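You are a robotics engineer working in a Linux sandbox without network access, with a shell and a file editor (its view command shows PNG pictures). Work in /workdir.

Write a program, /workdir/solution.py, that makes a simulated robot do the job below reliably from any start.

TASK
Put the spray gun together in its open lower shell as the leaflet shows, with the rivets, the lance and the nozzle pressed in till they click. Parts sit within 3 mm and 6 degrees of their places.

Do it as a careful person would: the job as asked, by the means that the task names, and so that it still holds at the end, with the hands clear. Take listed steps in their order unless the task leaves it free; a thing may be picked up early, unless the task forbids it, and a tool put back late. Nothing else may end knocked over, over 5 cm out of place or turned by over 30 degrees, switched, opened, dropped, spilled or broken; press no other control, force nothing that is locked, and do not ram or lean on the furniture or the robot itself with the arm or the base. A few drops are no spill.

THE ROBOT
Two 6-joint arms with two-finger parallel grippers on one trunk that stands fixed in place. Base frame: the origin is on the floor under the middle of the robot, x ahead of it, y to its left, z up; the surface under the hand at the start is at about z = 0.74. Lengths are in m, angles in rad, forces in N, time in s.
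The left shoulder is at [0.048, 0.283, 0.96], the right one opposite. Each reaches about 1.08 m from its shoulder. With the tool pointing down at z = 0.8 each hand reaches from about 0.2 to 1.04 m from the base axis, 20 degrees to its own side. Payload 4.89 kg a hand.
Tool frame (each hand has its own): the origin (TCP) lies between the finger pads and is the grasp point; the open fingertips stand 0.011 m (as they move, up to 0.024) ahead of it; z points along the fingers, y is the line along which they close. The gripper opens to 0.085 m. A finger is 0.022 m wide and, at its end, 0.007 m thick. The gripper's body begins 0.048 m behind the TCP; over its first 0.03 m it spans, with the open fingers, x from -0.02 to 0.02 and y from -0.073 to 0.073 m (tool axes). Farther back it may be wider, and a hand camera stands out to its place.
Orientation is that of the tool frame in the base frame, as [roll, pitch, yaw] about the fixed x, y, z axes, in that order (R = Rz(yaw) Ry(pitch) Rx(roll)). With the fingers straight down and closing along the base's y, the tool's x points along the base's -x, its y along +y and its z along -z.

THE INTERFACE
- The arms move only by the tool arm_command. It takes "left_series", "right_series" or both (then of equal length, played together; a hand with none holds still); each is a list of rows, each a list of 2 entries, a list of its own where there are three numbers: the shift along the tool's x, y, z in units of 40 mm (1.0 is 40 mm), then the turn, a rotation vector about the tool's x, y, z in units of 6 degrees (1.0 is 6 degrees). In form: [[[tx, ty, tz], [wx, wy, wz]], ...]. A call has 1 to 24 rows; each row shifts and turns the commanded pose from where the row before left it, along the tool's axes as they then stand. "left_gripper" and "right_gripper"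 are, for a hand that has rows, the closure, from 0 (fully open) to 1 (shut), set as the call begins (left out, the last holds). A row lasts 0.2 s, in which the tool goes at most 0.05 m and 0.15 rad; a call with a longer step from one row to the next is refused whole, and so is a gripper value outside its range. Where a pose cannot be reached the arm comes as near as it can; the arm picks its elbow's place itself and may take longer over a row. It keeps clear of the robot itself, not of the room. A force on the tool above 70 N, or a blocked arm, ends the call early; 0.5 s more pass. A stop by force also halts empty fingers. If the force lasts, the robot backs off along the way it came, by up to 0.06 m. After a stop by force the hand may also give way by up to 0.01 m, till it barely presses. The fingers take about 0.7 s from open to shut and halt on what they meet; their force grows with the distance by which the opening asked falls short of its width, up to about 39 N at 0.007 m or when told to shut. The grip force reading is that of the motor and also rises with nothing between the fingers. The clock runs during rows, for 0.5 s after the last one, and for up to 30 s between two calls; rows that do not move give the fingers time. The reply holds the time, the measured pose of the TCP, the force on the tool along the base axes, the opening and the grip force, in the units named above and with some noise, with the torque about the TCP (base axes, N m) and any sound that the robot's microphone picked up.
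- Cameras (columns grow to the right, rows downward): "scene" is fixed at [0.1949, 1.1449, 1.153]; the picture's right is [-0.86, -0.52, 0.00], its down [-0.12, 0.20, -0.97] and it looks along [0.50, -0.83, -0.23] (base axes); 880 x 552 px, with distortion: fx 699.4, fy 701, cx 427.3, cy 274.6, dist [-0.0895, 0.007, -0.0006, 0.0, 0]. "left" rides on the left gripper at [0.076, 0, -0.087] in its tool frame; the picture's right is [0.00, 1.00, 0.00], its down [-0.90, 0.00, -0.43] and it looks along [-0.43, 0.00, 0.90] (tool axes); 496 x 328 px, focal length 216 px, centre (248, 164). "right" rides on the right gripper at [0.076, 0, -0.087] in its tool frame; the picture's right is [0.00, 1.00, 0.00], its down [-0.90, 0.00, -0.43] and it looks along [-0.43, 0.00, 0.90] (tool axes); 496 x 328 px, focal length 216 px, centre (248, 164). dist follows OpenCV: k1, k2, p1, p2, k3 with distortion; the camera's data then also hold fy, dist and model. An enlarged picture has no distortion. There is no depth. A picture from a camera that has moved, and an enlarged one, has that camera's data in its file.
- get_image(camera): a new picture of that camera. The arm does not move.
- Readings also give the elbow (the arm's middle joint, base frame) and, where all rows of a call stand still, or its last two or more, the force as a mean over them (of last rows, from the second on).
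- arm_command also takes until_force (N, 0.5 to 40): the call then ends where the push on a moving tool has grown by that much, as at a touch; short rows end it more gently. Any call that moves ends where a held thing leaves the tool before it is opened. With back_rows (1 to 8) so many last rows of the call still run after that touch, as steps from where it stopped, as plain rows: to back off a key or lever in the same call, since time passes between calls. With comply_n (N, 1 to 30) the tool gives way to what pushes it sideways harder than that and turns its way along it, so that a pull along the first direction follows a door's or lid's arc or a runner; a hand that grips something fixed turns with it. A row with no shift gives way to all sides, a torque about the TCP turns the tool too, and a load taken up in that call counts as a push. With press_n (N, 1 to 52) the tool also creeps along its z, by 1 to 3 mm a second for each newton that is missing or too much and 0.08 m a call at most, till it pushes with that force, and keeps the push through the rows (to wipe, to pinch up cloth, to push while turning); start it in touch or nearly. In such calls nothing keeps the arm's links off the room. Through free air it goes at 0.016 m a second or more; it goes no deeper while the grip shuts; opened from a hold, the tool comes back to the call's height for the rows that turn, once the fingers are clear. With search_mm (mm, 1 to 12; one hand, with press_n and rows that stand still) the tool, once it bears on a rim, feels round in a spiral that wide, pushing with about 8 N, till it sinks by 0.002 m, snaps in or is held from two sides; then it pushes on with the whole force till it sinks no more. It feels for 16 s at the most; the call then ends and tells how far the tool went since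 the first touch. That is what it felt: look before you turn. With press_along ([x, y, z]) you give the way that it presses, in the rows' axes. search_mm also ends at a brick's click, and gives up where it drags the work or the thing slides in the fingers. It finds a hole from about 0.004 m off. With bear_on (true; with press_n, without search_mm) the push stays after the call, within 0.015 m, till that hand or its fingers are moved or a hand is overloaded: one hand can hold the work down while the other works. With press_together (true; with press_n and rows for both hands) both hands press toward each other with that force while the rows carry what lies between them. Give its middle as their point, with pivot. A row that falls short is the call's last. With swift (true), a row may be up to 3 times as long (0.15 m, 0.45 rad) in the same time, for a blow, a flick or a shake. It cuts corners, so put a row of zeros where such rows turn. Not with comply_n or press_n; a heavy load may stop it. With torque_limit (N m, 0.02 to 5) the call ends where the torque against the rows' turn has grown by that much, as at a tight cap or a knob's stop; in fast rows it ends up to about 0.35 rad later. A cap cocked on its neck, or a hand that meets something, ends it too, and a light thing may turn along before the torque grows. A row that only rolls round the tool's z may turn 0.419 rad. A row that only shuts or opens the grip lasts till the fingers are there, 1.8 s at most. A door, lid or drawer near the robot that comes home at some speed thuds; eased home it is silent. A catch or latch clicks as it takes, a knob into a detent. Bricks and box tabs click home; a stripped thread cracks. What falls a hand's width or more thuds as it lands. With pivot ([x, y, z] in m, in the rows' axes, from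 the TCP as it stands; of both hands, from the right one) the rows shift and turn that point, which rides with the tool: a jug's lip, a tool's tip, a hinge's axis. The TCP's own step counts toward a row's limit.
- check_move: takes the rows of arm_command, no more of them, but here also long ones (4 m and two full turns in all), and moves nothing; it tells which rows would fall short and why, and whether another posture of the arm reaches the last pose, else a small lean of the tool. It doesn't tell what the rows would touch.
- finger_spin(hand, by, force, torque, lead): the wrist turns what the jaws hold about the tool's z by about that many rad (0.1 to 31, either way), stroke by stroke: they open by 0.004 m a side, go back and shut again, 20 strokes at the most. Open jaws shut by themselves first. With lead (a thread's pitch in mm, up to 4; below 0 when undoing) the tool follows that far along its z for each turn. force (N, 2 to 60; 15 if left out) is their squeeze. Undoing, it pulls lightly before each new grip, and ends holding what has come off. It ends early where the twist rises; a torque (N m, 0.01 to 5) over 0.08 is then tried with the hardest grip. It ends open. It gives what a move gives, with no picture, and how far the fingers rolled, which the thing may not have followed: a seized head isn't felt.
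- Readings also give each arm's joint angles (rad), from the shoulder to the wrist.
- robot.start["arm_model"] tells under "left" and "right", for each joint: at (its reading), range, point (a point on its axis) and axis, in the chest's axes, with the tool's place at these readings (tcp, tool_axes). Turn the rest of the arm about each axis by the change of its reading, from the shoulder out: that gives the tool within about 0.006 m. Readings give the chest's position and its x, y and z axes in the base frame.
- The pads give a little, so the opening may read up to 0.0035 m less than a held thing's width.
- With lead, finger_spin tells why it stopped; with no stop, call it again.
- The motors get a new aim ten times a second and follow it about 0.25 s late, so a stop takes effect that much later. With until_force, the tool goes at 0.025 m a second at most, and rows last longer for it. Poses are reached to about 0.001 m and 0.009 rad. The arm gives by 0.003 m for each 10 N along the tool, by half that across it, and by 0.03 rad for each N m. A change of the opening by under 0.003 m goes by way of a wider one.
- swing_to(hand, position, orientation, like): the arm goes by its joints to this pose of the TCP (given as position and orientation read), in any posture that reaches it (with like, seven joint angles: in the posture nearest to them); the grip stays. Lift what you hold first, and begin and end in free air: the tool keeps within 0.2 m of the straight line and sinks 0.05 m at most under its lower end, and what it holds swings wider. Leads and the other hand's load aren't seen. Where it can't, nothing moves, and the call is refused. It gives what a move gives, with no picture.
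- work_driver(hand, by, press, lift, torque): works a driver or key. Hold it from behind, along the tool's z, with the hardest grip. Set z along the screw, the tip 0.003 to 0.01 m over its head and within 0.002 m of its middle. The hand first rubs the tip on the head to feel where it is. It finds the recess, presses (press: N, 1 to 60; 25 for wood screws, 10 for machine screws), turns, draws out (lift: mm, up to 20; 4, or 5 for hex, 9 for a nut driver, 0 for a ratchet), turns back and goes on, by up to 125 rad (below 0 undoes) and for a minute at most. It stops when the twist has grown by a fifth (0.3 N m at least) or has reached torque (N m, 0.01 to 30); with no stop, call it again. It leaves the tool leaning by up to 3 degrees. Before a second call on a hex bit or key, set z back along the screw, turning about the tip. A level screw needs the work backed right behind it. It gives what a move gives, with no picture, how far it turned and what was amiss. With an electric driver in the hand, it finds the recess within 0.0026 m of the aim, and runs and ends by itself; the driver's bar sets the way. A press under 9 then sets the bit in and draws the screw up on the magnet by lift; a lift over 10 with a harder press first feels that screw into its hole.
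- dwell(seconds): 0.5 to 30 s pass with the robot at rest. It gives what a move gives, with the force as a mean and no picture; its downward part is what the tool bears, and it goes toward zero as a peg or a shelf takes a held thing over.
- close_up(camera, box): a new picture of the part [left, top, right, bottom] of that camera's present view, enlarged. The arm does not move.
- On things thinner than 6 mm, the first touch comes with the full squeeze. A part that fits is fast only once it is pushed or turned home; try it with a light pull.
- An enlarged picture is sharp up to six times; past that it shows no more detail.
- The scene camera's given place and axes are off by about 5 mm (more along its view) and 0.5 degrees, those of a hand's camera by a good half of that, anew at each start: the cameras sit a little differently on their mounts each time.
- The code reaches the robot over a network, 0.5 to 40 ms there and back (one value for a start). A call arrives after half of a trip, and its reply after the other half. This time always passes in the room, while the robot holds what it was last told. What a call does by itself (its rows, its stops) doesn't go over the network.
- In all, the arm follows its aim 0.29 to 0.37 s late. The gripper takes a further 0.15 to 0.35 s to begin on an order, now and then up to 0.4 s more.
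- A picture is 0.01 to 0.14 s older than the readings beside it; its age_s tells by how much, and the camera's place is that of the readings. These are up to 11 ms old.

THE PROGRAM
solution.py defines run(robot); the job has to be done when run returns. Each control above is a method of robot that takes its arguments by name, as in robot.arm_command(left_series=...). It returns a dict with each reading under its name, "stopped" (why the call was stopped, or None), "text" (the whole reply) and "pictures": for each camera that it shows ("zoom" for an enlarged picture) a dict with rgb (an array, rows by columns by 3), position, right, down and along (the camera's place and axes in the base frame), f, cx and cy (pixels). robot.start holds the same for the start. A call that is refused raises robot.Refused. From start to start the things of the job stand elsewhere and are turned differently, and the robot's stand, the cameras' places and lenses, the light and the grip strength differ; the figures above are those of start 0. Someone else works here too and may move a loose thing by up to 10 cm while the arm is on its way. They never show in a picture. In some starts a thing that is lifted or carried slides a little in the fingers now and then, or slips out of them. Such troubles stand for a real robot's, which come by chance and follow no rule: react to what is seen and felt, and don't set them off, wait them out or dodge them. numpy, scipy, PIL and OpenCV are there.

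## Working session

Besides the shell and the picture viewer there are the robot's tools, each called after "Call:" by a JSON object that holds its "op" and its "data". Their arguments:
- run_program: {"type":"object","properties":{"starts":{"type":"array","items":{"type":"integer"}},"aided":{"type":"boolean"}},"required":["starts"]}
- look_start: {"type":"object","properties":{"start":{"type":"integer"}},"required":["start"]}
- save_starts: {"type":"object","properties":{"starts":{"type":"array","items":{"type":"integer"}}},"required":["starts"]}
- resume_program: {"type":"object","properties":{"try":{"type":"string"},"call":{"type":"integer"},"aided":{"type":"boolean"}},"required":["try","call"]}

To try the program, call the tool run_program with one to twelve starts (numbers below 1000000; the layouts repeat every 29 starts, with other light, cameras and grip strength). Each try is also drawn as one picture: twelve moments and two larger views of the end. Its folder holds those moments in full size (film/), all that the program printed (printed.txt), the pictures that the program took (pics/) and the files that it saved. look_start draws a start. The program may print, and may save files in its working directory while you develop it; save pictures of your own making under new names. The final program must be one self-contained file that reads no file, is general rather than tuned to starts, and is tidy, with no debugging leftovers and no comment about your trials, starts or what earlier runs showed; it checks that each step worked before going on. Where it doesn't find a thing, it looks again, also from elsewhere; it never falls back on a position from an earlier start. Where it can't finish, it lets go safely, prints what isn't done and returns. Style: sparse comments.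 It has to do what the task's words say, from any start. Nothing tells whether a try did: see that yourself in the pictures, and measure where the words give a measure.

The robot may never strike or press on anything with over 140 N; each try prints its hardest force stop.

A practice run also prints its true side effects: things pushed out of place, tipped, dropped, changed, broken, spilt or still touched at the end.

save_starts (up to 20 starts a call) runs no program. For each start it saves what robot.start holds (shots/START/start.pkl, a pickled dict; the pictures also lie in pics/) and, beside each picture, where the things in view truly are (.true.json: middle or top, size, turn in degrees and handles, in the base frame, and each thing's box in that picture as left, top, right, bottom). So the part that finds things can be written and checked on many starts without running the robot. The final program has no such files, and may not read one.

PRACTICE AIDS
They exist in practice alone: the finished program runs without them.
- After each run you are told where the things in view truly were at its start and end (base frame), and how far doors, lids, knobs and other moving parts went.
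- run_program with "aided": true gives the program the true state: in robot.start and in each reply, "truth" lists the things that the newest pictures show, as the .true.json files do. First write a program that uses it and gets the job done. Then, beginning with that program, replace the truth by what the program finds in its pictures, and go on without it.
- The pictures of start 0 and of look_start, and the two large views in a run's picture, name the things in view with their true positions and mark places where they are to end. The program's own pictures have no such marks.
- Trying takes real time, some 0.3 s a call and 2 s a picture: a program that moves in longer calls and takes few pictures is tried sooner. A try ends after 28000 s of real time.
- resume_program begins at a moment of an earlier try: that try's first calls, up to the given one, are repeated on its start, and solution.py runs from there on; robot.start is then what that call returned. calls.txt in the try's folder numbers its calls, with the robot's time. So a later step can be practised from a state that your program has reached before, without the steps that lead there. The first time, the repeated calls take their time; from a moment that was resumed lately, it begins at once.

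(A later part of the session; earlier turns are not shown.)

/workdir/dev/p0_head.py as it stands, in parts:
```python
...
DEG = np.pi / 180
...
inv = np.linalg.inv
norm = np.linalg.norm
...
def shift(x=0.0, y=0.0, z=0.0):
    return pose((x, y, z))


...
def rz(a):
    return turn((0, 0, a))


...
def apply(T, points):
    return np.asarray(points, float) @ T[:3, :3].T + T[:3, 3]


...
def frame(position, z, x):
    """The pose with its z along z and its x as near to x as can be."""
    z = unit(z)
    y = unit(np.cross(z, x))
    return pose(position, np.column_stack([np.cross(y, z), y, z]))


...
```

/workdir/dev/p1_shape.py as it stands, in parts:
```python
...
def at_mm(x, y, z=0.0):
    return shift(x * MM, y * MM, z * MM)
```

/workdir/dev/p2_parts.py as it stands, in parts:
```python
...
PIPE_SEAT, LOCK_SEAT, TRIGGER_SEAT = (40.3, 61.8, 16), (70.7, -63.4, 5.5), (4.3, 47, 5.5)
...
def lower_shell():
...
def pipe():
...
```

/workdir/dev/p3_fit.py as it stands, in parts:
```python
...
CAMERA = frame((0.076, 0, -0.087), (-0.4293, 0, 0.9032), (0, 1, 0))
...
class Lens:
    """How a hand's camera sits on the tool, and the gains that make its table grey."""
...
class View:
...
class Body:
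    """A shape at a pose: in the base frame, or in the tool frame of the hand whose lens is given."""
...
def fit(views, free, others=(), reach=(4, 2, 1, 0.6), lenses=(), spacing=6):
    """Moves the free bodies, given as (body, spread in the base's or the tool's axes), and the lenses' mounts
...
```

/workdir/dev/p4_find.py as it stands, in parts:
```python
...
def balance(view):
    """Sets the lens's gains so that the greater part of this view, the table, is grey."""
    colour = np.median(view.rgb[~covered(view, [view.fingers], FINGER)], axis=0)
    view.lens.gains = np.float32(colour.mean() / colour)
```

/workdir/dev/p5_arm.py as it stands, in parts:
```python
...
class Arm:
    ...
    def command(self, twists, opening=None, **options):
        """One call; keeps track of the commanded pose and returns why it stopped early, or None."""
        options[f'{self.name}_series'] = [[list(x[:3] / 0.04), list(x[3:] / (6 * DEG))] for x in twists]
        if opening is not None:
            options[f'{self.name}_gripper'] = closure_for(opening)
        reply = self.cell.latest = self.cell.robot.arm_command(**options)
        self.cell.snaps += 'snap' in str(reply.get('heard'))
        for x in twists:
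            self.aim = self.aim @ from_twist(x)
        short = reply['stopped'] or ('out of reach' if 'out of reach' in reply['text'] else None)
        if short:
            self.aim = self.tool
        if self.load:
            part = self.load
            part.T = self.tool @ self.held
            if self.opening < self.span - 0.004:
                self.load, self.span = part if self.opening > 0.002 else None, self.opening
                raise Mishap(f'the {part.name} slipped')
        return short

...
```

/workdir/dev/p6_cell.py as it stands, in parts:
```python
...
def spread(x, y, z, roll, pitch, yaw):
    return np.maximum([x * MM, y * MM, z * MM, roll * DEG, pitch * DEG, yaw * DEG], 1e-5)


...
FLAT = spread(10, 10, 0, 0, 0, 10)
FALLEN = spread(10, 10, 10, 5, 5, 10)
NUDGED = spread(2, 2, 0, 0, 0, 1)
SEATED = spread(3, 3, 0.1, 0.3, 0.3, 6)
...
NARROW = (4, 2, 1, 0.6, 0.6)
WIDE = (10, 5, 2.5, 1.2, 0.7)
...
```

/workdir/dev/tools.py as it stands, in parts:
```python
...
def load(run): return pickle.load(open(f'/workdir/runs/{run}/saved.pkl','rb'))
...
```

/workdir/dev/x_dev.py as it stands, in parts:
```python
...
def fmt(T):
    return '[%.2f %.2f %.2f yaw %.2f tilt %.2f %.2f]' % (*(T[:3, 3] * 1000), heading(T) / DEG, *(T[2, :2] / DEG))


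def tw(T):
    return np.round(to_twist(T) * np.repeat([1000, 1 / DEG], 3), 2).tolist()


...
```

Call:
{"op": "run_program", "data": {"starts": [305], "aided": true}}

```text
start 305: the program ran to its end; ended at 726 s after 454 calls; force stops 0; side effects: none; picture: runs/051_start305/film.png
truly, at the start (base frame, m): lower gun shell middle [0.873, 0.019, 0.754], turned -100.0 degrees; gun valve pipe middle [0.76, 0.304, 0.751], turned 118.0 degrees; gun trigger middle [0.673, 0.248, 0.75], turned -90.0 degrees; trigger lock middle [0.746, 0.337, 0.75], turned -112.0 degrees; top gun shell middle [0.747, -0.242, 0.748], turned -98.0 degrees; push rivet middle [0.93, -0.137, 0.76], turned 180.0 degrees; push rivet middle [0.93, -0.173, 0.76], turned 180.0 degrees; push rivet middle [0.93, -0.209, 0.76], turned 180.0 degrees; push rivet middle [0.93, -0.245, 0.76], turned 180.0 degrees; push rivet middle [0.93, -0.281, 0.76], turned 180.0 degrees; short lance middle [0.648, 0.01, 0.751], turned 33.0 degrees; lance nozzle middle [0.93, -0.338, 0.773], turned -167.0 degrees; black lead middle [0.693, -0.436, 0.743]; black plug middle [0.78, -0.415, 0.746], turned -90.0 degrees; black plug middle [0.78, -0.457, 0.746], turned -90.0 degrees; red lead middle [0.697, -0.53, 0.743]
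truly, at the end (base frame, m): lower gun shell middle [0.748, 0.049, 0.754], turned 90.0 degrees; gun valve pipe middle [0.771, 0.035, 0.756], turned -34.0 degrees; gun trigger middle [0.75, 0.059, 0.754], turned 91.0 degrees; trigger lock middle [0.812, 0.105, 0.755], turned 90.0 degrees; top gun shell middle [0.748, 0.049, 0.764], turned 90.0 degrees; push rivet middle [0.756, 0.105, 0.762], turned -176.0 degrees; push rivet middle [0.669, 0.07, 0.762], turned 180.0 degrees; push rivet middle [0.823, 0.011, 0.762], turned -180.0 degrees; push rivet middle [0.671, -0.041, 0.762], turned -178.0 degrees; push rivet middle [0.701, -0.02, 0.762], turned 180.0 degrees; short lance middle [0.687, -0.168, 0.756], turned -19.0 degrees; lance nozzle middle [0.687, -0.265, 0.756], turned 101.0 degrees; black lead middle [0.693, -0.436, 0.743]; black plug middle [0.78, -0.415, 0.746], turned -90.0 degrees; red lead middle [0.697, -0.53, 0.743]; black plug middle [0.78, -0.457, 0.746], turned -90.0 degrees
done 708.9 446
```

```bash
cd /workdir; cp dev_bak3/solution_050.py solution.py; python3 - <<'E'
import json,glob,os
R='/workdir/runs/050_start305/'
calls=[l.split() for l in open(R+'calls.txt')]
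pics=sorted(glob.glob(R+'pics/*.json'),key=lambda f:int(os.path.basename(f).split('_')[0]))
pc=[c for c in calls if c[3] in('close_up','get_image')]
print(len(pics),len(pc)); print(open(pics[60]).read()[:500])
for f in pics:
    d=json.load(open(f)); n=int(os.path.basename(f).split('_')[0])
    if 150<n<310: print(n,[round(x*1000) for x in d['position']],round(d['f']),end=' | ')
E
```

```text
190 187
{"position": [0.6043, 0.2357, 0.9447], "right": [-0.1793, 0.9838, -0.0052], "down": [0.8889, 0.1642, 0.4277], "along": [0.4216, 0.0721, -0.9038], "f": 1061.1, "cx": 242.1, "cy": 129.6, "age_s": 0.044}
154 [713, 1, 896] 760 | 155 [713, 1, 896] 585 | 156 [713, 1, 896] 558 | 157 [713, 1, 896] 362 | 165 [713, -1, 942] 1046 | 166 [713, -1, 942] 829 | 167 [713, -1, 942] 280 | 171 [727, -52, 953] 707 | 172 [727, -52, 953] 730 | 173 [727, -52, 953] 487 | 174 [727, -52, 953] 574 | 176 [670, -308, 938] 657 | 177 [670, -308, 938] 705 | 178 [670, -308, 938] 458 | 179 [670, -308, 938] 545 | 189 [726, -54, 886] 601 | 190 [726, -54, 886] 498 | 191 [726, -54, 886] 311 | 192 [726, -54, 886] 328 | 204 [732, -54, 947] 622 | 205 [732, -54, 947] 675 | 206 [732, -54, 947] 433 | 207 [732, -54, 947] 516 | 208 [732, -54, 947] 272 | 210 [738, -30, 1029] 295 | 212 [695, 91, 1018] 314 | 216 [736, -53, 959] 655 | 217 [736, -53, 959] 700 | 218 [736, -53, 959] 450 | 219 [736, -53, 959] 536 | 227 [729, -55, 884] 590 | 228 [729, -55, 884] 502 | 229 [729, -55, 884] 310 | 230 [729, -55, 884] 325 | 241 [732, -54, 947] 621 | 242 [732, -54, 947] 676 | 243 [732, -54, 947] 435 | 244 [732, -54, 947] 518 | 245 [732, -54, 947] 273 | 247 [742, -32, 1030] 297 | 249 [695, 89, 1021] 315 | 253 [624, 83, 941] 612 | 254 [624, 83, 941] 984 | 265 [605, -105, 932] 588 | 266 [605, -105, 932] 966 | 269 [694, -67, 939] 689 | 270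 [694, -67, 939] 749 | 271 [694, -67, 939] 554 | 272 [694, -67, 940] 650 | 283 [636, -28, 928] 653 | 284 [636, -28, 928] 708 | 285 [636, -28, 928] 531 | 286 [636, -28, 928] 627 | 288 [634, -28, 938] 686 | 289 [634, -28, 938] 744 | 290 [634, -28, 938] 550 | 291 [634, -28, 938] 648 | 303 [842, 138, 926] 647 | 304 [842, 138, 926] 698 | 305 [842, 138, 926] 518 | 306 [842, 138, 926] 613 | 
```

```bash
cd /workdir; python3 - <<'E'
import cv2,numpy as np
R='/workdir/runs/050_start305/pics/'
ims=[]
for n in (204,205,206,207,208,210,212,245,247):
    i=cv2.imread(R+f'{n}_zoom.png'); i=cv2.resize(np.uint8(255*(i/255)**0.6),(480,318)); cv2.putText(i,str(n),(5,22),0,.7,(0,0,255),2); ims.append(i)
cv2.imwrite('/workdir/pics/s1.png',np.vstack([np.hstack(ims[k:k+3]) for k in (0,3,6)]))
E
sed -n '186,250p' runs/050_start305/calls.txt | tr '\n' ';' | sed 's/arm_command/A/g;s/close_up/C/g;s/ s / /g'
```

```text
186 260.2 C;187 260.3 C;188 260.3 C;189 262.8 A;190 264.3 A;191 266.9 A;192 269.4 A;193 271.7 A;194 273.8 A;195 273.8 C;196 273.9 C;197 273.9 C;198 274.0 C;199 276.6 A;200 278.1 A;201 279.6 A;202 281.1 A;203 282.6 A;204 284.9 A;205 287.5 A;206 289.0 A;207 291.1 A;208 291.1 C;209 291.1 C;210 291.2 C;211 291.2 C;212 291.2 C;213 294.0 A;214 294.0 C;215 296.1 A;216 296.2 C;217 304.4 A;218 309.4 A;219 309.4 C;220 309.5 C;221 311.6 A;222 314.1 A;223 316.8 A;224 319.2 A;225 323.5 A;226 325.0 A;227 327.7 A;228 329.2 A;229 331.4 A;230 331.4 C;231 331.4 C;232 334.6 A;233 338.3 A;234 338.4 C;235 338.4 C;236 338.4 C;237 338.5 C;238 340.9 A;239 342.4 A;240 344.9 A;241 347.6 A;242 353.1 A;243 355.8 A;244 357.3 A;245 359.4 A;246 359.4 C;247 359.5 C;248 359.5 C;249 359.6 C;250 362.0 A;
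```

View /workdir/pics/s1.png

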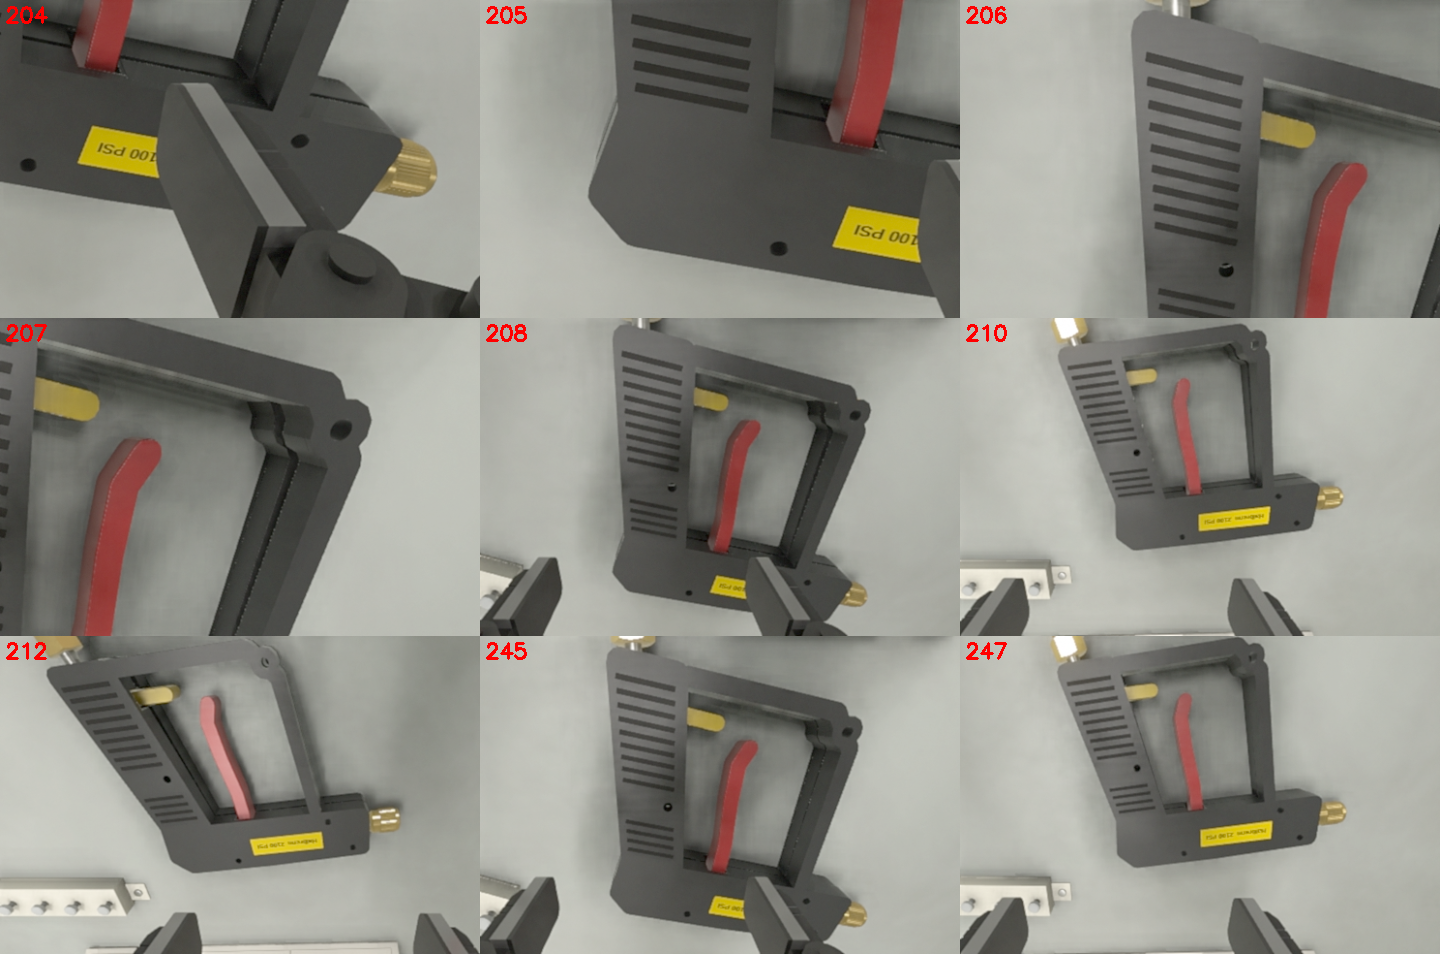

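```bash
cd /workdir; python3 - <<'E'
import json,glob,os
R='/workdir/runs/050_start305/'
calls=[l.split() for l in open(R+'calls.txt')]
pics=sorted(glob.glob(R+'pics/*.json'),key=lambda f:int(os.path.basename(f).split('_')[0]))[3:]
pc=[c for c in calls if c[3] in('close_up','get_image')]
print([(os.path.basename(p).split('_')[0],c[0],c[1]) for p,c in zip(pics,pc) if os.path.basename(p).split('_')[0] in ('171','176','189','204','208','210','216','227','241','245','247','253')])
E
cat > solution.py <<'E'
def run(robot):
    r = robot.get_image(camera='right')
    for t in r['truth']:
        if 'rivet' not in t['name']: print(t['name'], t.get('centre'), t.get('yaw'), t.get('tilt'), t.get('foot_top_z'))
E
```

```text
[('171', '144', '207.6'), ('176', '149', '211.2'), ('189', '160', '229.3'), ('204', '174', '247.8'), ('208', '178', '248.0'), ('210', '180', '250.7'), ('216', '185', '260.2'), ('227', '195', '273.8'), ('241', '208', '291.1'), ('245', '212', '291.2'), ('247', '214', '294.0'), ('253', '219', '309.4')]
```

Call:
{"op": "resume_program", "data": {"try": "050_start305", "call": 178, "aided": true}}

```text
start 305: the program ran to its end; ended at 248 s after 1 calls; force stops 0; side effects: none; picture: runs/052_start305/film.png
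truly, at the start (base frame, m): lower gun shell middle [0.873, 0.019, 0.754], turned -100.0 degrees; gun valve pipe middle [0.76, 0.304, 0.751], turned 118.0 degrees; gun trigger middle [0.673, 0.248, 0.75], turned -90.0 degrees; trigger lock middle [0.746, 0.337, 0.75], turned -112.0 degrees; top gun shell middle [0.747, -0.242, 0.748], turned -98.0 degrees; push rivet middle [0.93, -0.137, 0.76], turned 180.0 degrees; push rivet middle [0.93, -0.173, 0.76], turned 180.0 degrees; push rivet middle [0.93, -0.209, 0.76], turned 180.0 degrees; push rivet middle [0.93, -0.245, 0.76], turned 180.0 degrees; push rivet middle [0.93, -0.281, 0.76], turned 180.0 degrees; short lance middle [0.648, 0.01, 0.751], turned 33.0 degrees; lance nozzle middle [0.93, -0.338, 0.773], turned -167.0 degrees; black lead middle [0.693, -0.436, 0.743]; black plug middle [0.78, -0.415, 0.746], turned -90.0 degrees; black plug middle [0.78, -0.457, 0.746], turned -90.0 degrees; red lead middle [0.697, -0.53, 0.743]
truly, at the end (base frame, m): lower gun shell middle [0.783, 0.03, 0.754], turned -83.0 degrees; gun valve pipe middle [0.758, 0.04, 0.76], turned 12.0 degrees; gun trigger middle [0.782, 0.021, 0.754], turned -83.0 degrees; trigger lock middle [0.727, -0.033, 0.755], turned -84.0 degrees; top gun shell middle [0.784, 0.03, 0.767], turned -83.0 degrees; push rivet middle [0.93, -0.137, 0.76], turned 180.0 degrees; push rivet middle [0.93, -0.173, 0.76], turned 180.0 degrees; push rivet middle [0.93, -0.209, 0.76], turned 180.0 degrees; push rivet middle [0.93, -0.245, 0.76], turned 180.0 degrees; push rivet middle [0.93, -0.281, 0.76], turned 180.0 degrees; short lance middle [0.648, 0.01, 0.751], turned -35.0 degrees; spray gun leaflet middle [1.118, -0.003, 0.873], turned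 -88.0 degrees; black lead middle [0.693, -0.436, 0.743]
lower gun shell [0.783, 0.03, 0.754] -83.0 0 [0.74, 0.768]
gun valve pipe [0.758, 0.04, 0.76] 12.0 90 [0.744, 0.776]
gun trigger [0.782, 0.021, 0.754] -83.0 3 [0.741, 0.767]
trigger lock [0.727, -0.033, 0.755] -84.0 3 [0.744, 0.766]
top gun shell [0.784, 0.03, 0.767] -83.0 2 [0.756, 0.779]
short lance [0.648, 0.01, 0.751] -35.0 90 [0.74, 0.763]
lance nozzle [0.93, -0.338, 0.773] -167.0 90 [0.762, 0.784]
spray gun leaflet [1.118, -0.003, 0.873] -88.0 0 [0.74, 1.005]
black plug [0.78, -0.415, 0.746] -90.0 90 [0.74, 0.751]
black lead [0.693, -0.436, 0.743] None None None
black plug [0.78, -0.457, 0.746] -90.0 90 [0.74, 0.751]
```

Call:
{"op": "resume_program", "data": {"try": "050_start305", "call": 212, "aided": true}}

```text
start 305: the program ran to its end; ended at 291 s after 1 calls; force stops 0; side effects: none; picture: runs/053_start305/film.png
truly, at the start (base frame, m): lower gun shell middle [0.873, 0.019, 0.754], turned -100.0 degrees; gun valve pipe middle [0.76, 0.304, 0.751], turned 118.0 degrees; gun trigger middle [0.673, 0.248, 0.75], turned -90.0 degrees; trigger lock middle [0.746, 0.337, 0.75], turned -112.0 degrees; top gun shell middle [0.747, -0.242, 0.748], turned -98.0 degrees; push rivet middle [0.93, -0.137, 0.76], turned 180.0 degrees; push rivet middle [0.93, -0.173, 0.76], turned 180.0 degrees; push rivet middle [0.93, -0.209, 0.76], turned 180.0 degrees; push rivet middle [0.93, -0.245, 0.76], turned 180.0 degrees; push rivet middle [0.93, -0.281, 0.76], turned 180.0 degrees; short lance middle [0.648, 0.01, 0.751], turned 33.0 degrees; lance nozzle middle [0.93, -0.338, 0.773], turned -167.0 degrees; black lead middle [0.693, -0.436, 0.743]; black plug middle [0.78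, -0.415, 0.746], turned -90.0 degrees; black plug middle [0.78, -0.457, 0.746], turned -90.0 degrees; red lead middle [0.697, -0.53, 0.743]
truly, at the end (base frame, m): lower gun shell middle [0.783, 0.029, 0.754], turned -83.0 degrees; gun valve pipe middle [0.759, 0.037, 0.758], turned 13.0 degrees; gun trigger middle [0.783, 0.02, 0.754], turned -83.0 degrees; trigger lock middle [0.727, -0.034, 0.755], turned -83.0 degrees; top gun shell middle [0.784, 0.028, 0.766], turned -82.0 degrees; push rivet middle [0.93, -0.137, 0.76], turned 180.0 degrees; push rivet middle [0.93, -0.173, 0.76], turned 180.0 degrees; push rivet middle [0.93, -0.209, 0.76], turned 180.0 degrees; push rivet middle [0.93, -0.245, 0.76], turned 180.0 degrees; push rivet middle [0.93, -0.281, 0.76], turned 180.0 degrees; short lance middle [0.648, 0.01, 0.751], turned -55.0 degrees; spray gun leaflet middle [1.118, -0.003, 0.873], turned -88.0 degrees; black lead middle [0.693, -0.436, 0.743]
lower gun shell [0.783, 0.029, 0.754] -83.0 0 [0.74, 0.768]
gun valve pipe [0.759, 0.037, 0.758] 13.0 90 [0.744, 0.772]
gun trigger [0.783, 0.02, 0.754] -83.0 3 [0.741, 0.767]
trigger lock [0.727, -0.034, 0.755] -83.0 3 [0.744, 0.766]
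top gun shell [0.784, 0.028, 0.766] -82.0 1 [0.756, 0.776]
short lance [0.648, 0.01, 0.751] -55.0 90 [0.74, 0.763]
spray gun leaflet [1.118, -0.003, 0.873] -88.0 0 [0.74, 1.005]
black lead [0.693, -0.436, 0.743] None None None
```

```bash
cd /workdir; python3 - <<'E'
import json,glob,os
R='/workdir/runs/050_start305/'
calls=[l.split() for l in open(R+'calls.txt')]
pics=sorted(glob.glob(R+'pics/*.json'),key=lambda f:int(os.path.basename(f).split('_')[0]))[3:]
pc=[c for c in calls if c[3] in('close_up','get_image')]
last=None
for p,c in zip(pics,pc):
    d=json.load(open(p)); pos=[round(x*1000) for x in d['position']]
    if 45<int(c[0])<165 and pos!=last: print(os.path.basename(p).split('_')[0],'call',c[0],c[1],pos,end=' | ')
    last=pos
E
```

```text
062 call 52 61.0 [726, -50, 926] | 076 call 64 77.9 [766, -38, 1000] | 079 call 66 80.0 [811, 83, 1014] | 081 call 68 82.9 [759, 22, 1079] | 084 call 70 85.5 [720, -26, 1014] | 086 call 72 87.7 [743, 93, 1015] | 089 call 74 92.2 [824, 402, 902] | 099 call 82 108.5 [839, 97, 852] | 115 call 96 127.5 [836, 128, 899] | 121 call 101 134.6 [720, 272, 948] | 131 call 109 152.9 [734, -104, 893] | 141 call 118 166.8 [737, -103, 942] | 145 call 121 170.9 [604, 236, 945] | 154 call 129 186.8 [713, 1, 896] | 165 call 139 200.2 [713, -1, 942] | 171 call 144 207.6 [727, -52, 953] | 176 call 149 211.2 [670, -308, 938] | 189 call 160 229.3 [726, -54, 886] | 
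```

```bash
cd /workdir; python3 - <<'E'
import cv2,numpy as np,glob
R='/workdir/runs/050_start305/pics/'
ims=[]
for n in (99,100,115,117,118,132,142,167,172):
    i=cv2.imread(glob.glob(R+f'{n:03d}_*.png')[0]); i=cv2.resize(np.uint8(255*(i/255)**0.6),(450,298)); cv2.putText(i,str(n),(5,22),0,.7,(0,0,255),2); ims.append(i)
cv2.imwrite('/workdir/pics/s1.png',np.vstack([np.hstack(ims[k:k+3]) for k in (0,3,6)]))
E
sed -n '78,101p' runs/050_start305/calls.txt | tr '\n' ';' | sed 's/arm_command/A/g;s/close_up/C/g;s/ s / /g'
cat > solution.py <<'E'
def run(robot):
    r = robot.get_image(camera='left')
    for t in r['truth']:
        if 'pipe' in t['name'] or 'lower' in t['name']: print(t['name'], t.get('centre'), t.get('yaw'), t.get('tilt'), t.get('foot_top_z'))
E
```

```text
78 99.7 A;79 102.0 A;80 107.5 A;81 108.4 A;82 108.5 C;83 108.5 C;84 108.5 C;85 108.6 C;86 111.4 A;87 112.9 A;88 114.4 A;89 115.9 A;90 117.4 A;91 118.9 A;92 121.6 A;93 123.9 A;94 125.4 A;95 127.5 A;96 127.5 C;97 127.5 C;98 127.6 C;99 133.7 A;100 134.6 A;101 134.6 C;Traceback (most recent call last):
  File "<stdin>", line 5, in <module>
IndexError: list index out of range
```

View /workdir/pics/s1.png

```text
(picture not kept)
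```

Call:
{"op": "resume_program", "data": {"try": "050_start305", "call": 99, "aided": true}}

```text
start 305: the program ran to its end; ended at 134 s after 1 calls; force stops 0; side effects: none; picture: runs/054_start305/film.png
truly, at the start (base frame, m): lower gun shell middle [0.873, 0.019, 0.754], turned -100.0 degrees; gun valve pipe middle [0.76, 0.304, 0.751], turned 118.0 degrees; gun trigger middle [0.673, 0.248, 0.75], turned -90.0 degrees; trigger lock middle [0.746, 0.337, 0.75], turned -112.0 degrees; top gun shell middle [0.747, -0.242, 0.748], turned -98.0 degrees; push rivet middle [0.93, -0.137, 0.76], turned 180.0 degrees; push rivet middle [0.93, -0.173, 0.76], turned 180.0 degrees; push rivet middle [0.93, -0.209, 0.76], turned 180.0 degrees; push rivet middle [0.93, -0.245, 0.76], turned 180.0 degrees; push rivet middle [0.93, -0.281, 0.76], turned 180.0 degrees; short lance middle [0.648, 0.01, 0.751], turned 33.0 degrees; lance nozzle middle [0.93, -0.338, 0.773], turned -167.0 degrees; black lead middle [0.693, -0.436, 0.743]; black plug middle [0.78, -0.415, 0.746], turned -90.0 degrees; black plug middle [0.78, -0.457, 0.746], turned -90.0 degrees; red lead middle [0.697, -0.53, 0.743]
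truly, at the end (base frame, m): lower gun shell middle [0.783, 0.03, 0.754], turned -84.0 degrees; gun valve pipe middle [0.758, 0.041, 0.76], turned 11.0 degrees; gun trigger middle [0.673, 0.248, 0.75], turned -90.0 degrees; trigger lock middle [0.746, 0.337, 0.75], turned -112.0 degrees; top gun shell middle [0.747, -0.242, 0.748], turned -98.0 degrees; push rivet middle [0.93, -0.173, 0.76], turned 180.0 degrees; push rivet middle [0.93, -0.209, 0.76], turned 180.0 degrees; push rivet middle [0.93, -0.245, 0.76], turned 180.0 degrees; push rivet middle [0.93, -0.281, 0.76], turned 180.0 degrees; short lance middle [0.649, 0.01, 0.751], turned -27.0 degrees; lance nozzle middle [0.93, -0.338, 0.773], turned -167.0 degrees; black lead middle [0.693, -0.436, 0.743]; black plug middle [0.78, -0.415, 0.746], turned -90.0 degrees; red lead middle [0.697, -0.53, 0.743]; black plug middle [0.78, -0.457, 0.746], turned -90.0 degrees; red plug middle [0.784, -0.509, 0.746], turned -90.0 degrees
lower gun shell [0.783, 0.03, 0.754] -84.0 0 [0.74, 0.768]
gun valve pipe [0.758, 0.041, 0.76] 11.0 90 [0.744, 0.777]
```

```bash
cd /workdir; cp dev_bak3/solution_050.py solution.py; python3 - <<'E'
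import cv2,numpy as np,glob
R='/workdir/runs/050_start305/pics/'
ims=[]
for n in (99,100,101,115,116,117,131,167,172):
    i=cv2.imread(glob.glob(R+f'{n:03d}_*.png')[0]); i=cv2.resize(np.uint8(255*(i/255)**0.6),(450,298)); cv2.putText(i,str(n),(5,22),0,.7,(0,0,255),2); ims.append(i)
cv2.imwrite('/workdir/pics/s2.png',np.vstack([np.hstack(ims[k:k+3]) for k in (0,3,6)]))
E
cat dev/p3_fit.py | sed -n '1,232p'
```

```text
# ---------------------------------------------------------------- fitting models to pictures

CAMERA = frame((0.076, 0, -0.087), (-0.4293, 0, 0.9032), (0, 1, 0))
FOCAL, WIDTH, HEIGHT = 215.64, 496, 328
BRIGHT, REDNESS, YELLOWNESS, GREENNESS, PALLOR, BLUENESS, TINT = range(7)
CHANNELS = np.float32([[1 / 3, 1 / 3, 1 / 3], [1, -0.5, -0.5], [0.5, 0.5, -1], [-1.4, 1.5, -0.7],
                       [0.7, 0.7, -0.8], [-2, -1, 3], [-2.2, -2.2, 4.4]])
HUE = {RED: REDNESS, YELLOW: YELLOWNESS, GREEN: GREENNESS, WHITE: PALLOR}
SHADE = {HOLE: 0, BLACK: 1}


class Lens:
    """How a hand's camera sits on the tool, and the gains that make its table grey."""

    def __init__(self):
        self.mount = CAMERA.copy()
        self.gains = np.ones(3, np.float32)


class View:
    def __init__(self, picture, tool, opening, lens):
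        self.rgb = picture['rgb']
        self.f, self.centre = picture['f'], np.array([picture['cx'], picture['cy']]) - 0.5
        self.tool, self.opening, self.lens = tool, opening, lens
        self.fingers = Body(finger_shape(opening), np.eye(4), lens)
        self.blurred = {}

    @property
    def camera(self):
        return self.tool @ self.lens.mount

    def pixels(self, seen):
        return self.centre + self.f * seen[..., :2] / np.maximum(seen[..., 2:], 0.005)

    def project(self, points):
        return self.pixels(apply(inv(self.camera), points))

    def rays(self, pixels):
        return np.concatenate([(pixels - self.centre) / self.f, np.ones_like(pixels[..., :1])], -1)

    def inside(self, pixels, margin):
        return ((pixels > margin) & (pixels < np.array(self.rgb.shape[1::-1]) - 1 - margin)).all(-1)

    def colours(self, blur):
        if blur not in self.blurred:
            self.blurred[blur] = cv2.GaussianBlur(self.rgb * self.lens.gains, (0, 0), blur)
        return self.blurred[blur]


class Body:
    """A shape at a pose: in the base frame, or in the tool frame of the hand whose lens is given."""

    def __init__(self, shape, T, held_by=None):
        self.shape, self.T, self.held_by = shape, T, held_by
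        self.pivot = np.eye(4)

    @property
    def middle(self):
        return apply(self.T, self.shape.middle)

    @property
    def dots(self):
        return apply(self.T, self.shape.dots)

    def seen_from(self, view):
        return inv(view.lens.mount if self.held_by is view.lens else view.camera) @ self.T


class Scenery:
    """The faces that a view sees from the front."""

    def __init__(self, view, bodies):
        self.view = view
        starts, ends, owner, planes, stuff = [], [], [], [], []
        count = 0
        for body in bodies:
            s, T = body.shape, body.seen_from(view)
            normals = s.normals @ T[:3, :3].T
            offset = (normals * apply(T, s.anchors)).sum(1)
            front = offset < -1e-7
            keep = front[s.owner]
            starts.append(view.pixels(apply(T, s.corners[keep])))
            ends.append(view.pixels(apply(T, s.following[keep])))
            owner.append(count + (np.cumsum(front) - 1)[s.owner[keep]])
            planes.append(normals[front] / offset[front, None])
            stuff.append(s.stuff[front])
            count += front.sum()
        self.a, self.b = np.float32(np.concatenate(starts)), np.float32(np.concatenate(ends))
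        self.first = np.flatnonzero(np.diff(np.concatenate(owner), prepend=-1))
        self.planes, self.stuff = np.concatenate(planes), np.concatenate(stuff)

    def nearest(self, pixels):
        """The depth and the stuff of the nearest face at each pixel."""
        u, v = np.float32(pixels).T[:, :, None]
        a, d = self.a, self.b - self.a
        slope = d[:, 0] / np.where(d[:, 1] == 0, np.float32(1), d[:, 1])
        crossed = ((a[:, 1] > v) != (self.b[:, 1] > v)) & (u < a[:, 0] + (v - a[:, 1]) * slope)
        nearness = np.logical_xor.reduceat(crossed, self.first, 1) * (self.view.rays(pixels) @ self.planes.T)
        best = nearness.max(1)
        return 1 / np.maximum(best, 1e-3), np.where(best > 0, self.stuff[nearness.argmax(1)], TABLE)


def contrast(ahead, behind):
    """The channel that shows an edge between two stuffs, and its sign (0: either); None if there is none."""
    if ahead == behind or FINGER in (ahead, behind):
        return None
    for ground, channel in ((WHITE, BLUENESS), (TABLE, TINT)):
        if {ahead, behind} == {GREY, ground}:
            return channel, 1 if ahead == GREY else -1
    if HOLE not in (ahead, behind):
        for stuff, channel in HUE.items():
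            if stuff in (ahead, behind):
                return channel, 1 if stuff == ahead else -1
    return BRIGHT, np.sign(SHADE.get(ahead, 2) - SHADE.get(behind, 2))


CONTRAST = np.array([[contrast(a, b) or (-1, 0) for b in range(FINGER + 1)] for a in range(FINGER + 1)])


def outline_samples(view, body, scenery, spacing):
    """Points on the body's visible edges: in its frame, in the picture, their normals, contrast and weight."""
    s, T = body.shape, body.seen_from(view)
    front = ((s.normals @ T[:3, :3].T) * apply(T, s.anchors)).sum(1) < 0
    marked = (s.one == s.other) | (s.stuff[s.one] != s.stuff[s.other])
    use = (front[s.one] != front[s.other]) | (marked & front[s.one])
    use &= (apply(T, s.a)[:, 2] > 0.02) & (apply(T, s.b)[:, 2] > 0.02) & (s.weight > 0)
    a, b = s.a[use], s.b[use]
    run = view.pixels(apply(T, b)) - view.pixels(apply(T, a))
    length = np.minimum(norm(run, axis=1), 3000) + 1e-9
    total = np.cumsum(length)
    marks = np.arange(spacing / 2, total[-1] if len(total) else 0, spacing)
    k = np.searchsorted(total, marks)
    points = b[k] + (a[k] - b[k]) * ((total[k] - marks) / length[k])[:, None]
    seen = apply(T, points)
    pixels = view.pixels(seen)
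    keep = view.inside(pixels, 5)
    keep[keep] = scenery.nearest(pixels[keep])[0] > seen[keep, 2] - 0.4 * MM
    points, pixels, k = points[keep], pixels[keep], k[keep]
    normals = unit(run[k][:, ::-1] * [1, -1])
    kind = CONTRAST[scenery.nearest(pixels + 1.5 * normals)[1], scenery.nearest(pixels - 1.5 * normals)[1]]
    keep = kind[:, 0] >= 0
    return points[keep], pixels[keep], normals[keep], kind[keep], s.weight[use][k][keep]


def find_edges(view, pixels, normals, kind, reach):
    """How far along each normal the picture's edge lies (px), and how strong it is."""
    blur = 0.7 if reach < 8 else 1.3
    steps = np.arange(-int(reach) - 2, int(reach) + 3)
    line = pixels[:, None] + steps[:, None] * normals[:, None]
    aside = 1.5 * normals[:, None, ::-1] * [1, -1]
    profile = sum(cv2.remap(view.colours(blur), np.float32(line + k * aside), None, cv2.INTER_LINEAR,
                            borderMode=cv2.BORDER_REPLICATE) for k in (-1, 0, 1)) / 3
    rows = np.arange(len(pixels))
    change = (profile[:, 2:] - profile[:, :-2]) * blur
    slope = (change * CHANNELS[kind[:, 0], None]).sum(2)
    slope = np.where(kind[:, 1:] == 0, abs(slope), slope * kind[:, 1:]) + (kind[:, :1] == TINT) * abs(change.mean(2))
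    left, mid, right = slope[:, :-2], slope[:, 1:-1], slope[:, 2:]
    merit = np.where((mid >= left) & (mid > right), np.maximum(mid, 0), 0)
    best = (merit * np.exp(-0.5 * (steps[2:-2] / (0.7 * reach)) ** 2)).argmax(1)
    left, mid, right = left[rows, best], mid[rows, best], right[rows, best]
    fine = np.clip(0.5 * (left - right) / np.minimum(left - 2 * mid + right, -1e-6), -0.5, 0.5)
    return steps[2:-2][best] + fine, merit[rows, best]


class Matches:
    """Edge points of one body paired with edges in one view."""

    def __init__(self, view, body, scenery, reach, spacing):
        self.view, self.body = view, body
        self.points, pixels, self.normals, kind, self.weight = outline_samples(view, body, scenery, spacing)
        self.count = len(pixels)
        if self.count:
            depth = np.median(apply(body.seen_from(view), self.points)[:, 2])
            self.pixel = depth / view.f
            offset, strength = find_edges(view, pixels, self.normals, kind, np.clip(reach / self.pixel, 2, 60))
            self.target = pixels + offset[:, None] * self.normals
            self.trust = strength ** 2 / (strength ** 2 + 8.0 ** 2)

    def errors(self):
        """Distances (m) to the matched edges, and their slopes by the body's pose and by the camera's mount."""
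        T = self.body.seen_from(self.view)
        seen = apply(T, self.points)
        error = ((self.view.pixels(seen) - self.target) * self.normals).sum(1) * seen[:, 2] / self.view.f
        slope = np.c_[self.normals, -(self.normals * seen[:, :2]).sum(1) / seen[:, 2]]
        local, arms = slope @ (T @ self.body.pivot)[:3, :3], apply(inv(self.body.pivot), self.points)
        return error, np.c_[local, np.cross(arms, local)], -np.c_[slope, np.cross(seen, slope)]


def fit(views, free, others=(), reach=(4, 2, 1, 0.6), lenses=(), spacing=6):
    """Moves the free bodies, given as (body, spread in the base's or the tool's axes), and the lenses' mounts
    till the models' edges lie on the pictures'. Returns the share of each body's edges that then agree."""
    bodies = [body for body, _ in free]
    for body in bodies:
        body.pivot = inv(body.T) @ pose((0, 0, 0) if body.held_by else body.middle)
    homes = [body.T @ body.pivot for body in bodies] + [CAMERA] * len(lenses)
    spread = np.concatenate([s for _, s in free] + [[4 * MM] * 3 + [0.5 * DEG] * 3] * len(lenses))
    matches = []
    for width in reach:
        matches = []
        for view in views:
            scenery = Scenery(view, [*bodies, *others, view.fingers])
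            matches += [Matches(view, body, scenery, width * MM, spacing) for body in bodies]
        matches = [m for m in matches if m.count]
        for share in (0.6, 0.4, 0.25, 0.2):
            now = [body.T @ body.pivot for body in bodies] + [lens.mount for lens in lenses]
            H = np.diag(spread ** -2.0)
            g = H @ np.concatenate([to_twist(inv(home) @ T) for home, T in zip(homes, now)])
            for m in matches:
                error, by_body, by_mount = m.errors()
                J = np.zeros((m.count, len(spread)))
                k = 6 * bodies.index(m.body)
                J[:, k:k + 6] = by_body
                if m.view.lens in lenses:
                    k = 6 * (len(bodies) + lenses.index(m.view.lens))
                    J[:, k:k + 6] = by_mount
                scale = max(share * width * MM, 0.5 * m.pixel)
                w = m.weight * m.trust / (1 + (error / scale) ** 2) ** 2 / (1.5 * m.pixel + 0.3 * MM) ** 2
                H += J.T @ (J * w[:, None])
                g += J.T @ (w * error)
            step = -np.linalg.solve(H, g).reshape(-1, 6)
            for body, x in zip(bodies, step):
                body.T = body.T @ body.pivot @ from_twist(x) @ inv(body.pivot)
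            for lens, x in zip(lenses, step[len(bodies):]):
                lens.mount = lens.mount @ from_twist(x)
    return [agreement([m for m in matches if m.body is body]) for body in bodies]


def agreement(matches):
    hits = sum((m.weight * (abs(m.errors()[0]) < 0.2 * MM + 0.7 * m.pixel) * (m.trust > 0.2)).sum() for m in matches)
    return hits / (sum(m.weight.sum() for m in matches) + 5)
```

View /workdir/pics/s2.png

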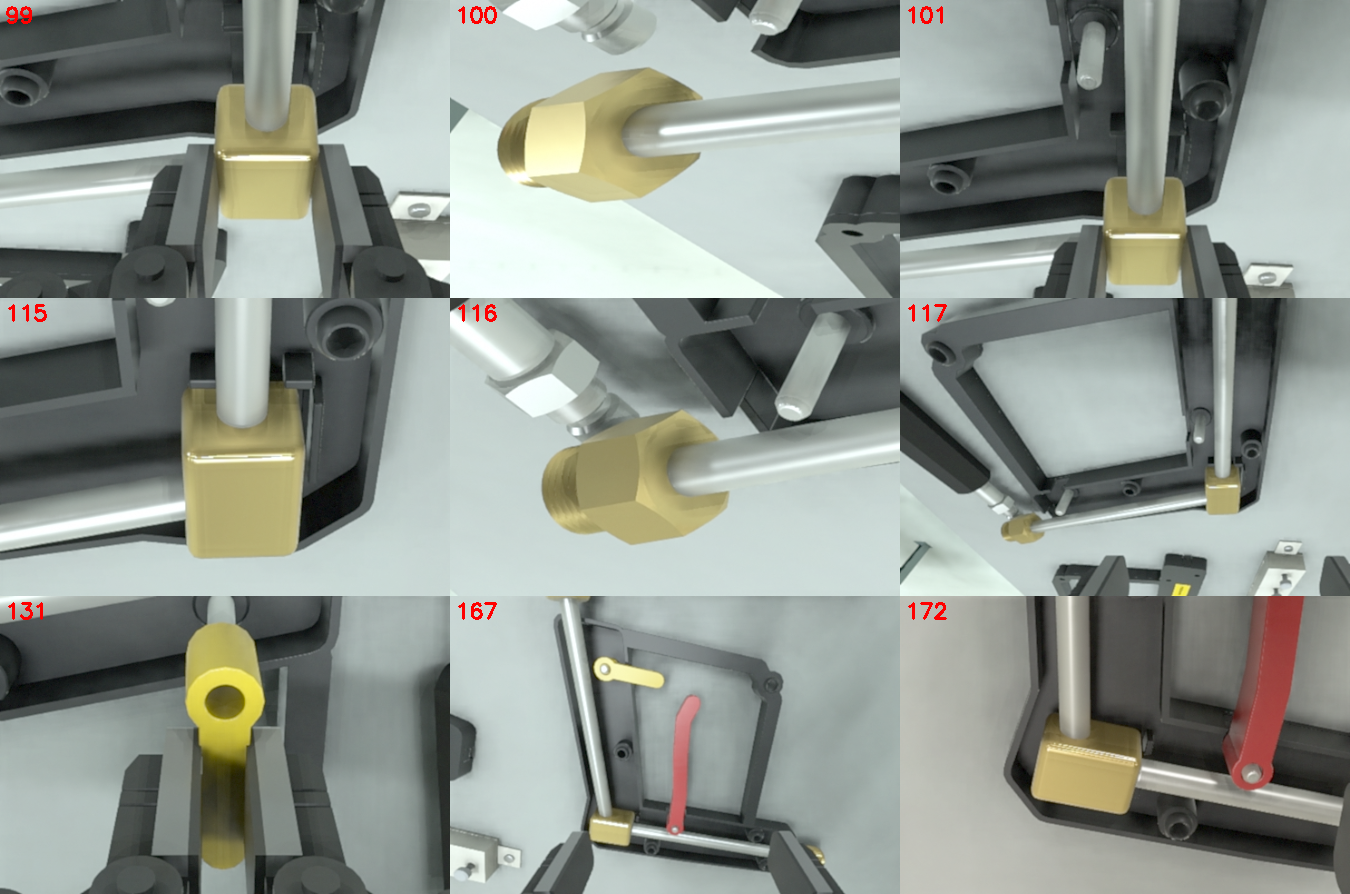

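```bash
cd /workdir; python3 - <<'E'
import re,glob,collections,numpy as np
S=collections.defaultdict(list)
for f in glob.glob('runs/04[4-9]*/log.txt')+glob.glob('runs/03[0-9]*/log.txt')+glob.glob('runs/051*/log.txt'):
    for l in open(f):
        m=re.match(r'   seated (.*?) \[([\d. ]+)\] (\[.*\])',l)
        if m: S[re.sub(r' \d','',m[1])].append((float(m[2].split()[0]),f.split('/')[1][:3]+f.split('/')[1][9:],np.round(eval(m[3]),1).tolist()))
for k,v in S.items():
    v.sort(); print(k,len(v),'median',v[len(v)//2][0],[e[:2] for e in v[:9]])
E
cat > /tmp/o305.py <<'E'
exec(open('/workdir/dev/lib.py').read())
for f in ('p5_arm','p6_cell'): exec(compile(open(f'/workdir/dev/{f}.py').read(),f,'exec'))
R='/workdir/runs/050_start305/pics/'
L=Lens()
def V(n,op=0.085):
    f=glob.glob(R+f'{n:03d}_*.json')[0]; d=json.load(open(f)); d['rgb']=cv2.imread(f[:-4]+'png')[...,::-1].copy()
    C=frame(d['position'],d['along'],d['right']); return View(d,C@inv(CAMERA),op,L)
ns=sorted(int(f.split('/')[-1][:3]) for f in glob.glob(R+'*.json')); print([n for n in ns if 20<n<64])
E
python3 /tmp/o305.py; sed -n '23,42p' runs/050_start305/calls.txt | tr '\n' ';' | sed 's/arm_command/A/g;s/close_up/C/g;s/ s / /g'
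```

```text
valve pipe 58 median 0.91 [(0.83, '045103'), (0.86, '047128'), (0.87, '045104'), (0.87, '045108'), (0.89, '03923'), (0.89, '045101'), (0.89, '045106'), (0.89, '046120'), (0.89, '047127')]
trigger lock 58 median 0.92 [(0.79, '03716'), (0.85, '045110'), (0.86, '03519'), (0.87, '03920'), (0.87, '045103'), (0.87, '046107'), (0.87, '049136'), (0.88, '049144'), (0.89, '045102')]
trigger 53 median 0.86 [(0.71, '047130'), (0.78, '045101'), (0.79, '03922'), (0.79, '03924'), (0.79, '046122'), (0.8, '03920'), (0.8, '046119'), (0.8, '047119'), (0.8, '049142')]
top shell 53 median 0.87 [(0.69, '047130'), (0.72, '049141'), (0.73, '045101'), (0.73, '045103'), (0.74, '046122'), (0.75, '03921'), (0.76, '03920'), (0.78, '046115'), (0.78, '049139')]
rivet 257 median 0.89 [(0.43, '046120'), (0.6, '046114'), (0.73, '03924'), (0.78, '045108'), (0.79, '045109'), (0.79, '046116'), (0.8, '047119'), (0.8, '047119'), (0.8, '047131')]
[22, 23, 26, 27, 31, 32, 33, 35, 36, 39, 40, 42, 43, 46, 47, 49, 50, 53, 54, 55, 56, 57, 58, 62, 63]
23 25.1 C;24 28.6 A;25 31.9 A;26 31.9 get_image;27 31.9 get_image;28 32.5 C;29 34.9 A;30 35.0 C;31 35.0 C;32 37.9 A;33 37.9 C;34 38.0 C;35 40.3 A;36 40.3 C;37 40.4 C;38 43.7 A;39 43.7 C;40 43.7 C;41 48.1 A;42 48.1 get_image;
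```

```bash
cd /workdir; cat >> /tmp/o305.py <<'E'
balance(V(31))
g=Body(lower_shell(),shift(.873,.019,.74)@rz(-100*DEG))
vs=[V(n) for n in (35,36,39,40,42,43,46,47)]
print(fit(vs,[(g,spread(10,10,.2,0,0,5))],(),WIDE+(0.6,),[L]),fmt(g.T))
g.T=shift(.783,.030,.74)@rz(-83.5*DEG)
vs=[V(n) for n in (115,116,117)]
print(fit(vs,[(g,FLAT)],[Body(pipe(),g.T@at_mm(*PIPE_SEAT))],WIDE),fmt(g.T))
for fr,re in ((SEATED,NARROW),(FALLEN,WIDE)):
    p=Body(pipe(),g.T@at_mm(*PIPE_SEAT)); g2=Body(g.shape,g.T)
    print(fit(vs,[(p,fr),(g2,NUDGED)],(),re),tw(inv(g2.T@at_mm(*PIPE_SEAT))@p.T),norm(p.middle-apply(g2.T@at_mm(*PIPE_SEAT),p.shape.middle)))
E
python3 /tmp/o305.py | tail -4
```

```text
[np.float64(0.875511215764035)]   873.48    19.72   739.92  yaw -100.32 tilt -0.00 -0.00
[np.float64(0.7532029669588672)]   783.43    30.68   740.00  yaw  -83.36 tilt -0.00 0.00
[np.float64(0.44363371032469895), np.float64(0.7421064252594393)] [1.72, -0.98, -0.02, -0.05, -0.06, 0.65] 0.003125531697140788
[np.float64(0.8190060443250504), np.float64(0.7670765027322403)] [-0.16, -1.18, 0.59, -2.37, -2.0, -0.41] 0.002466182282827212
```

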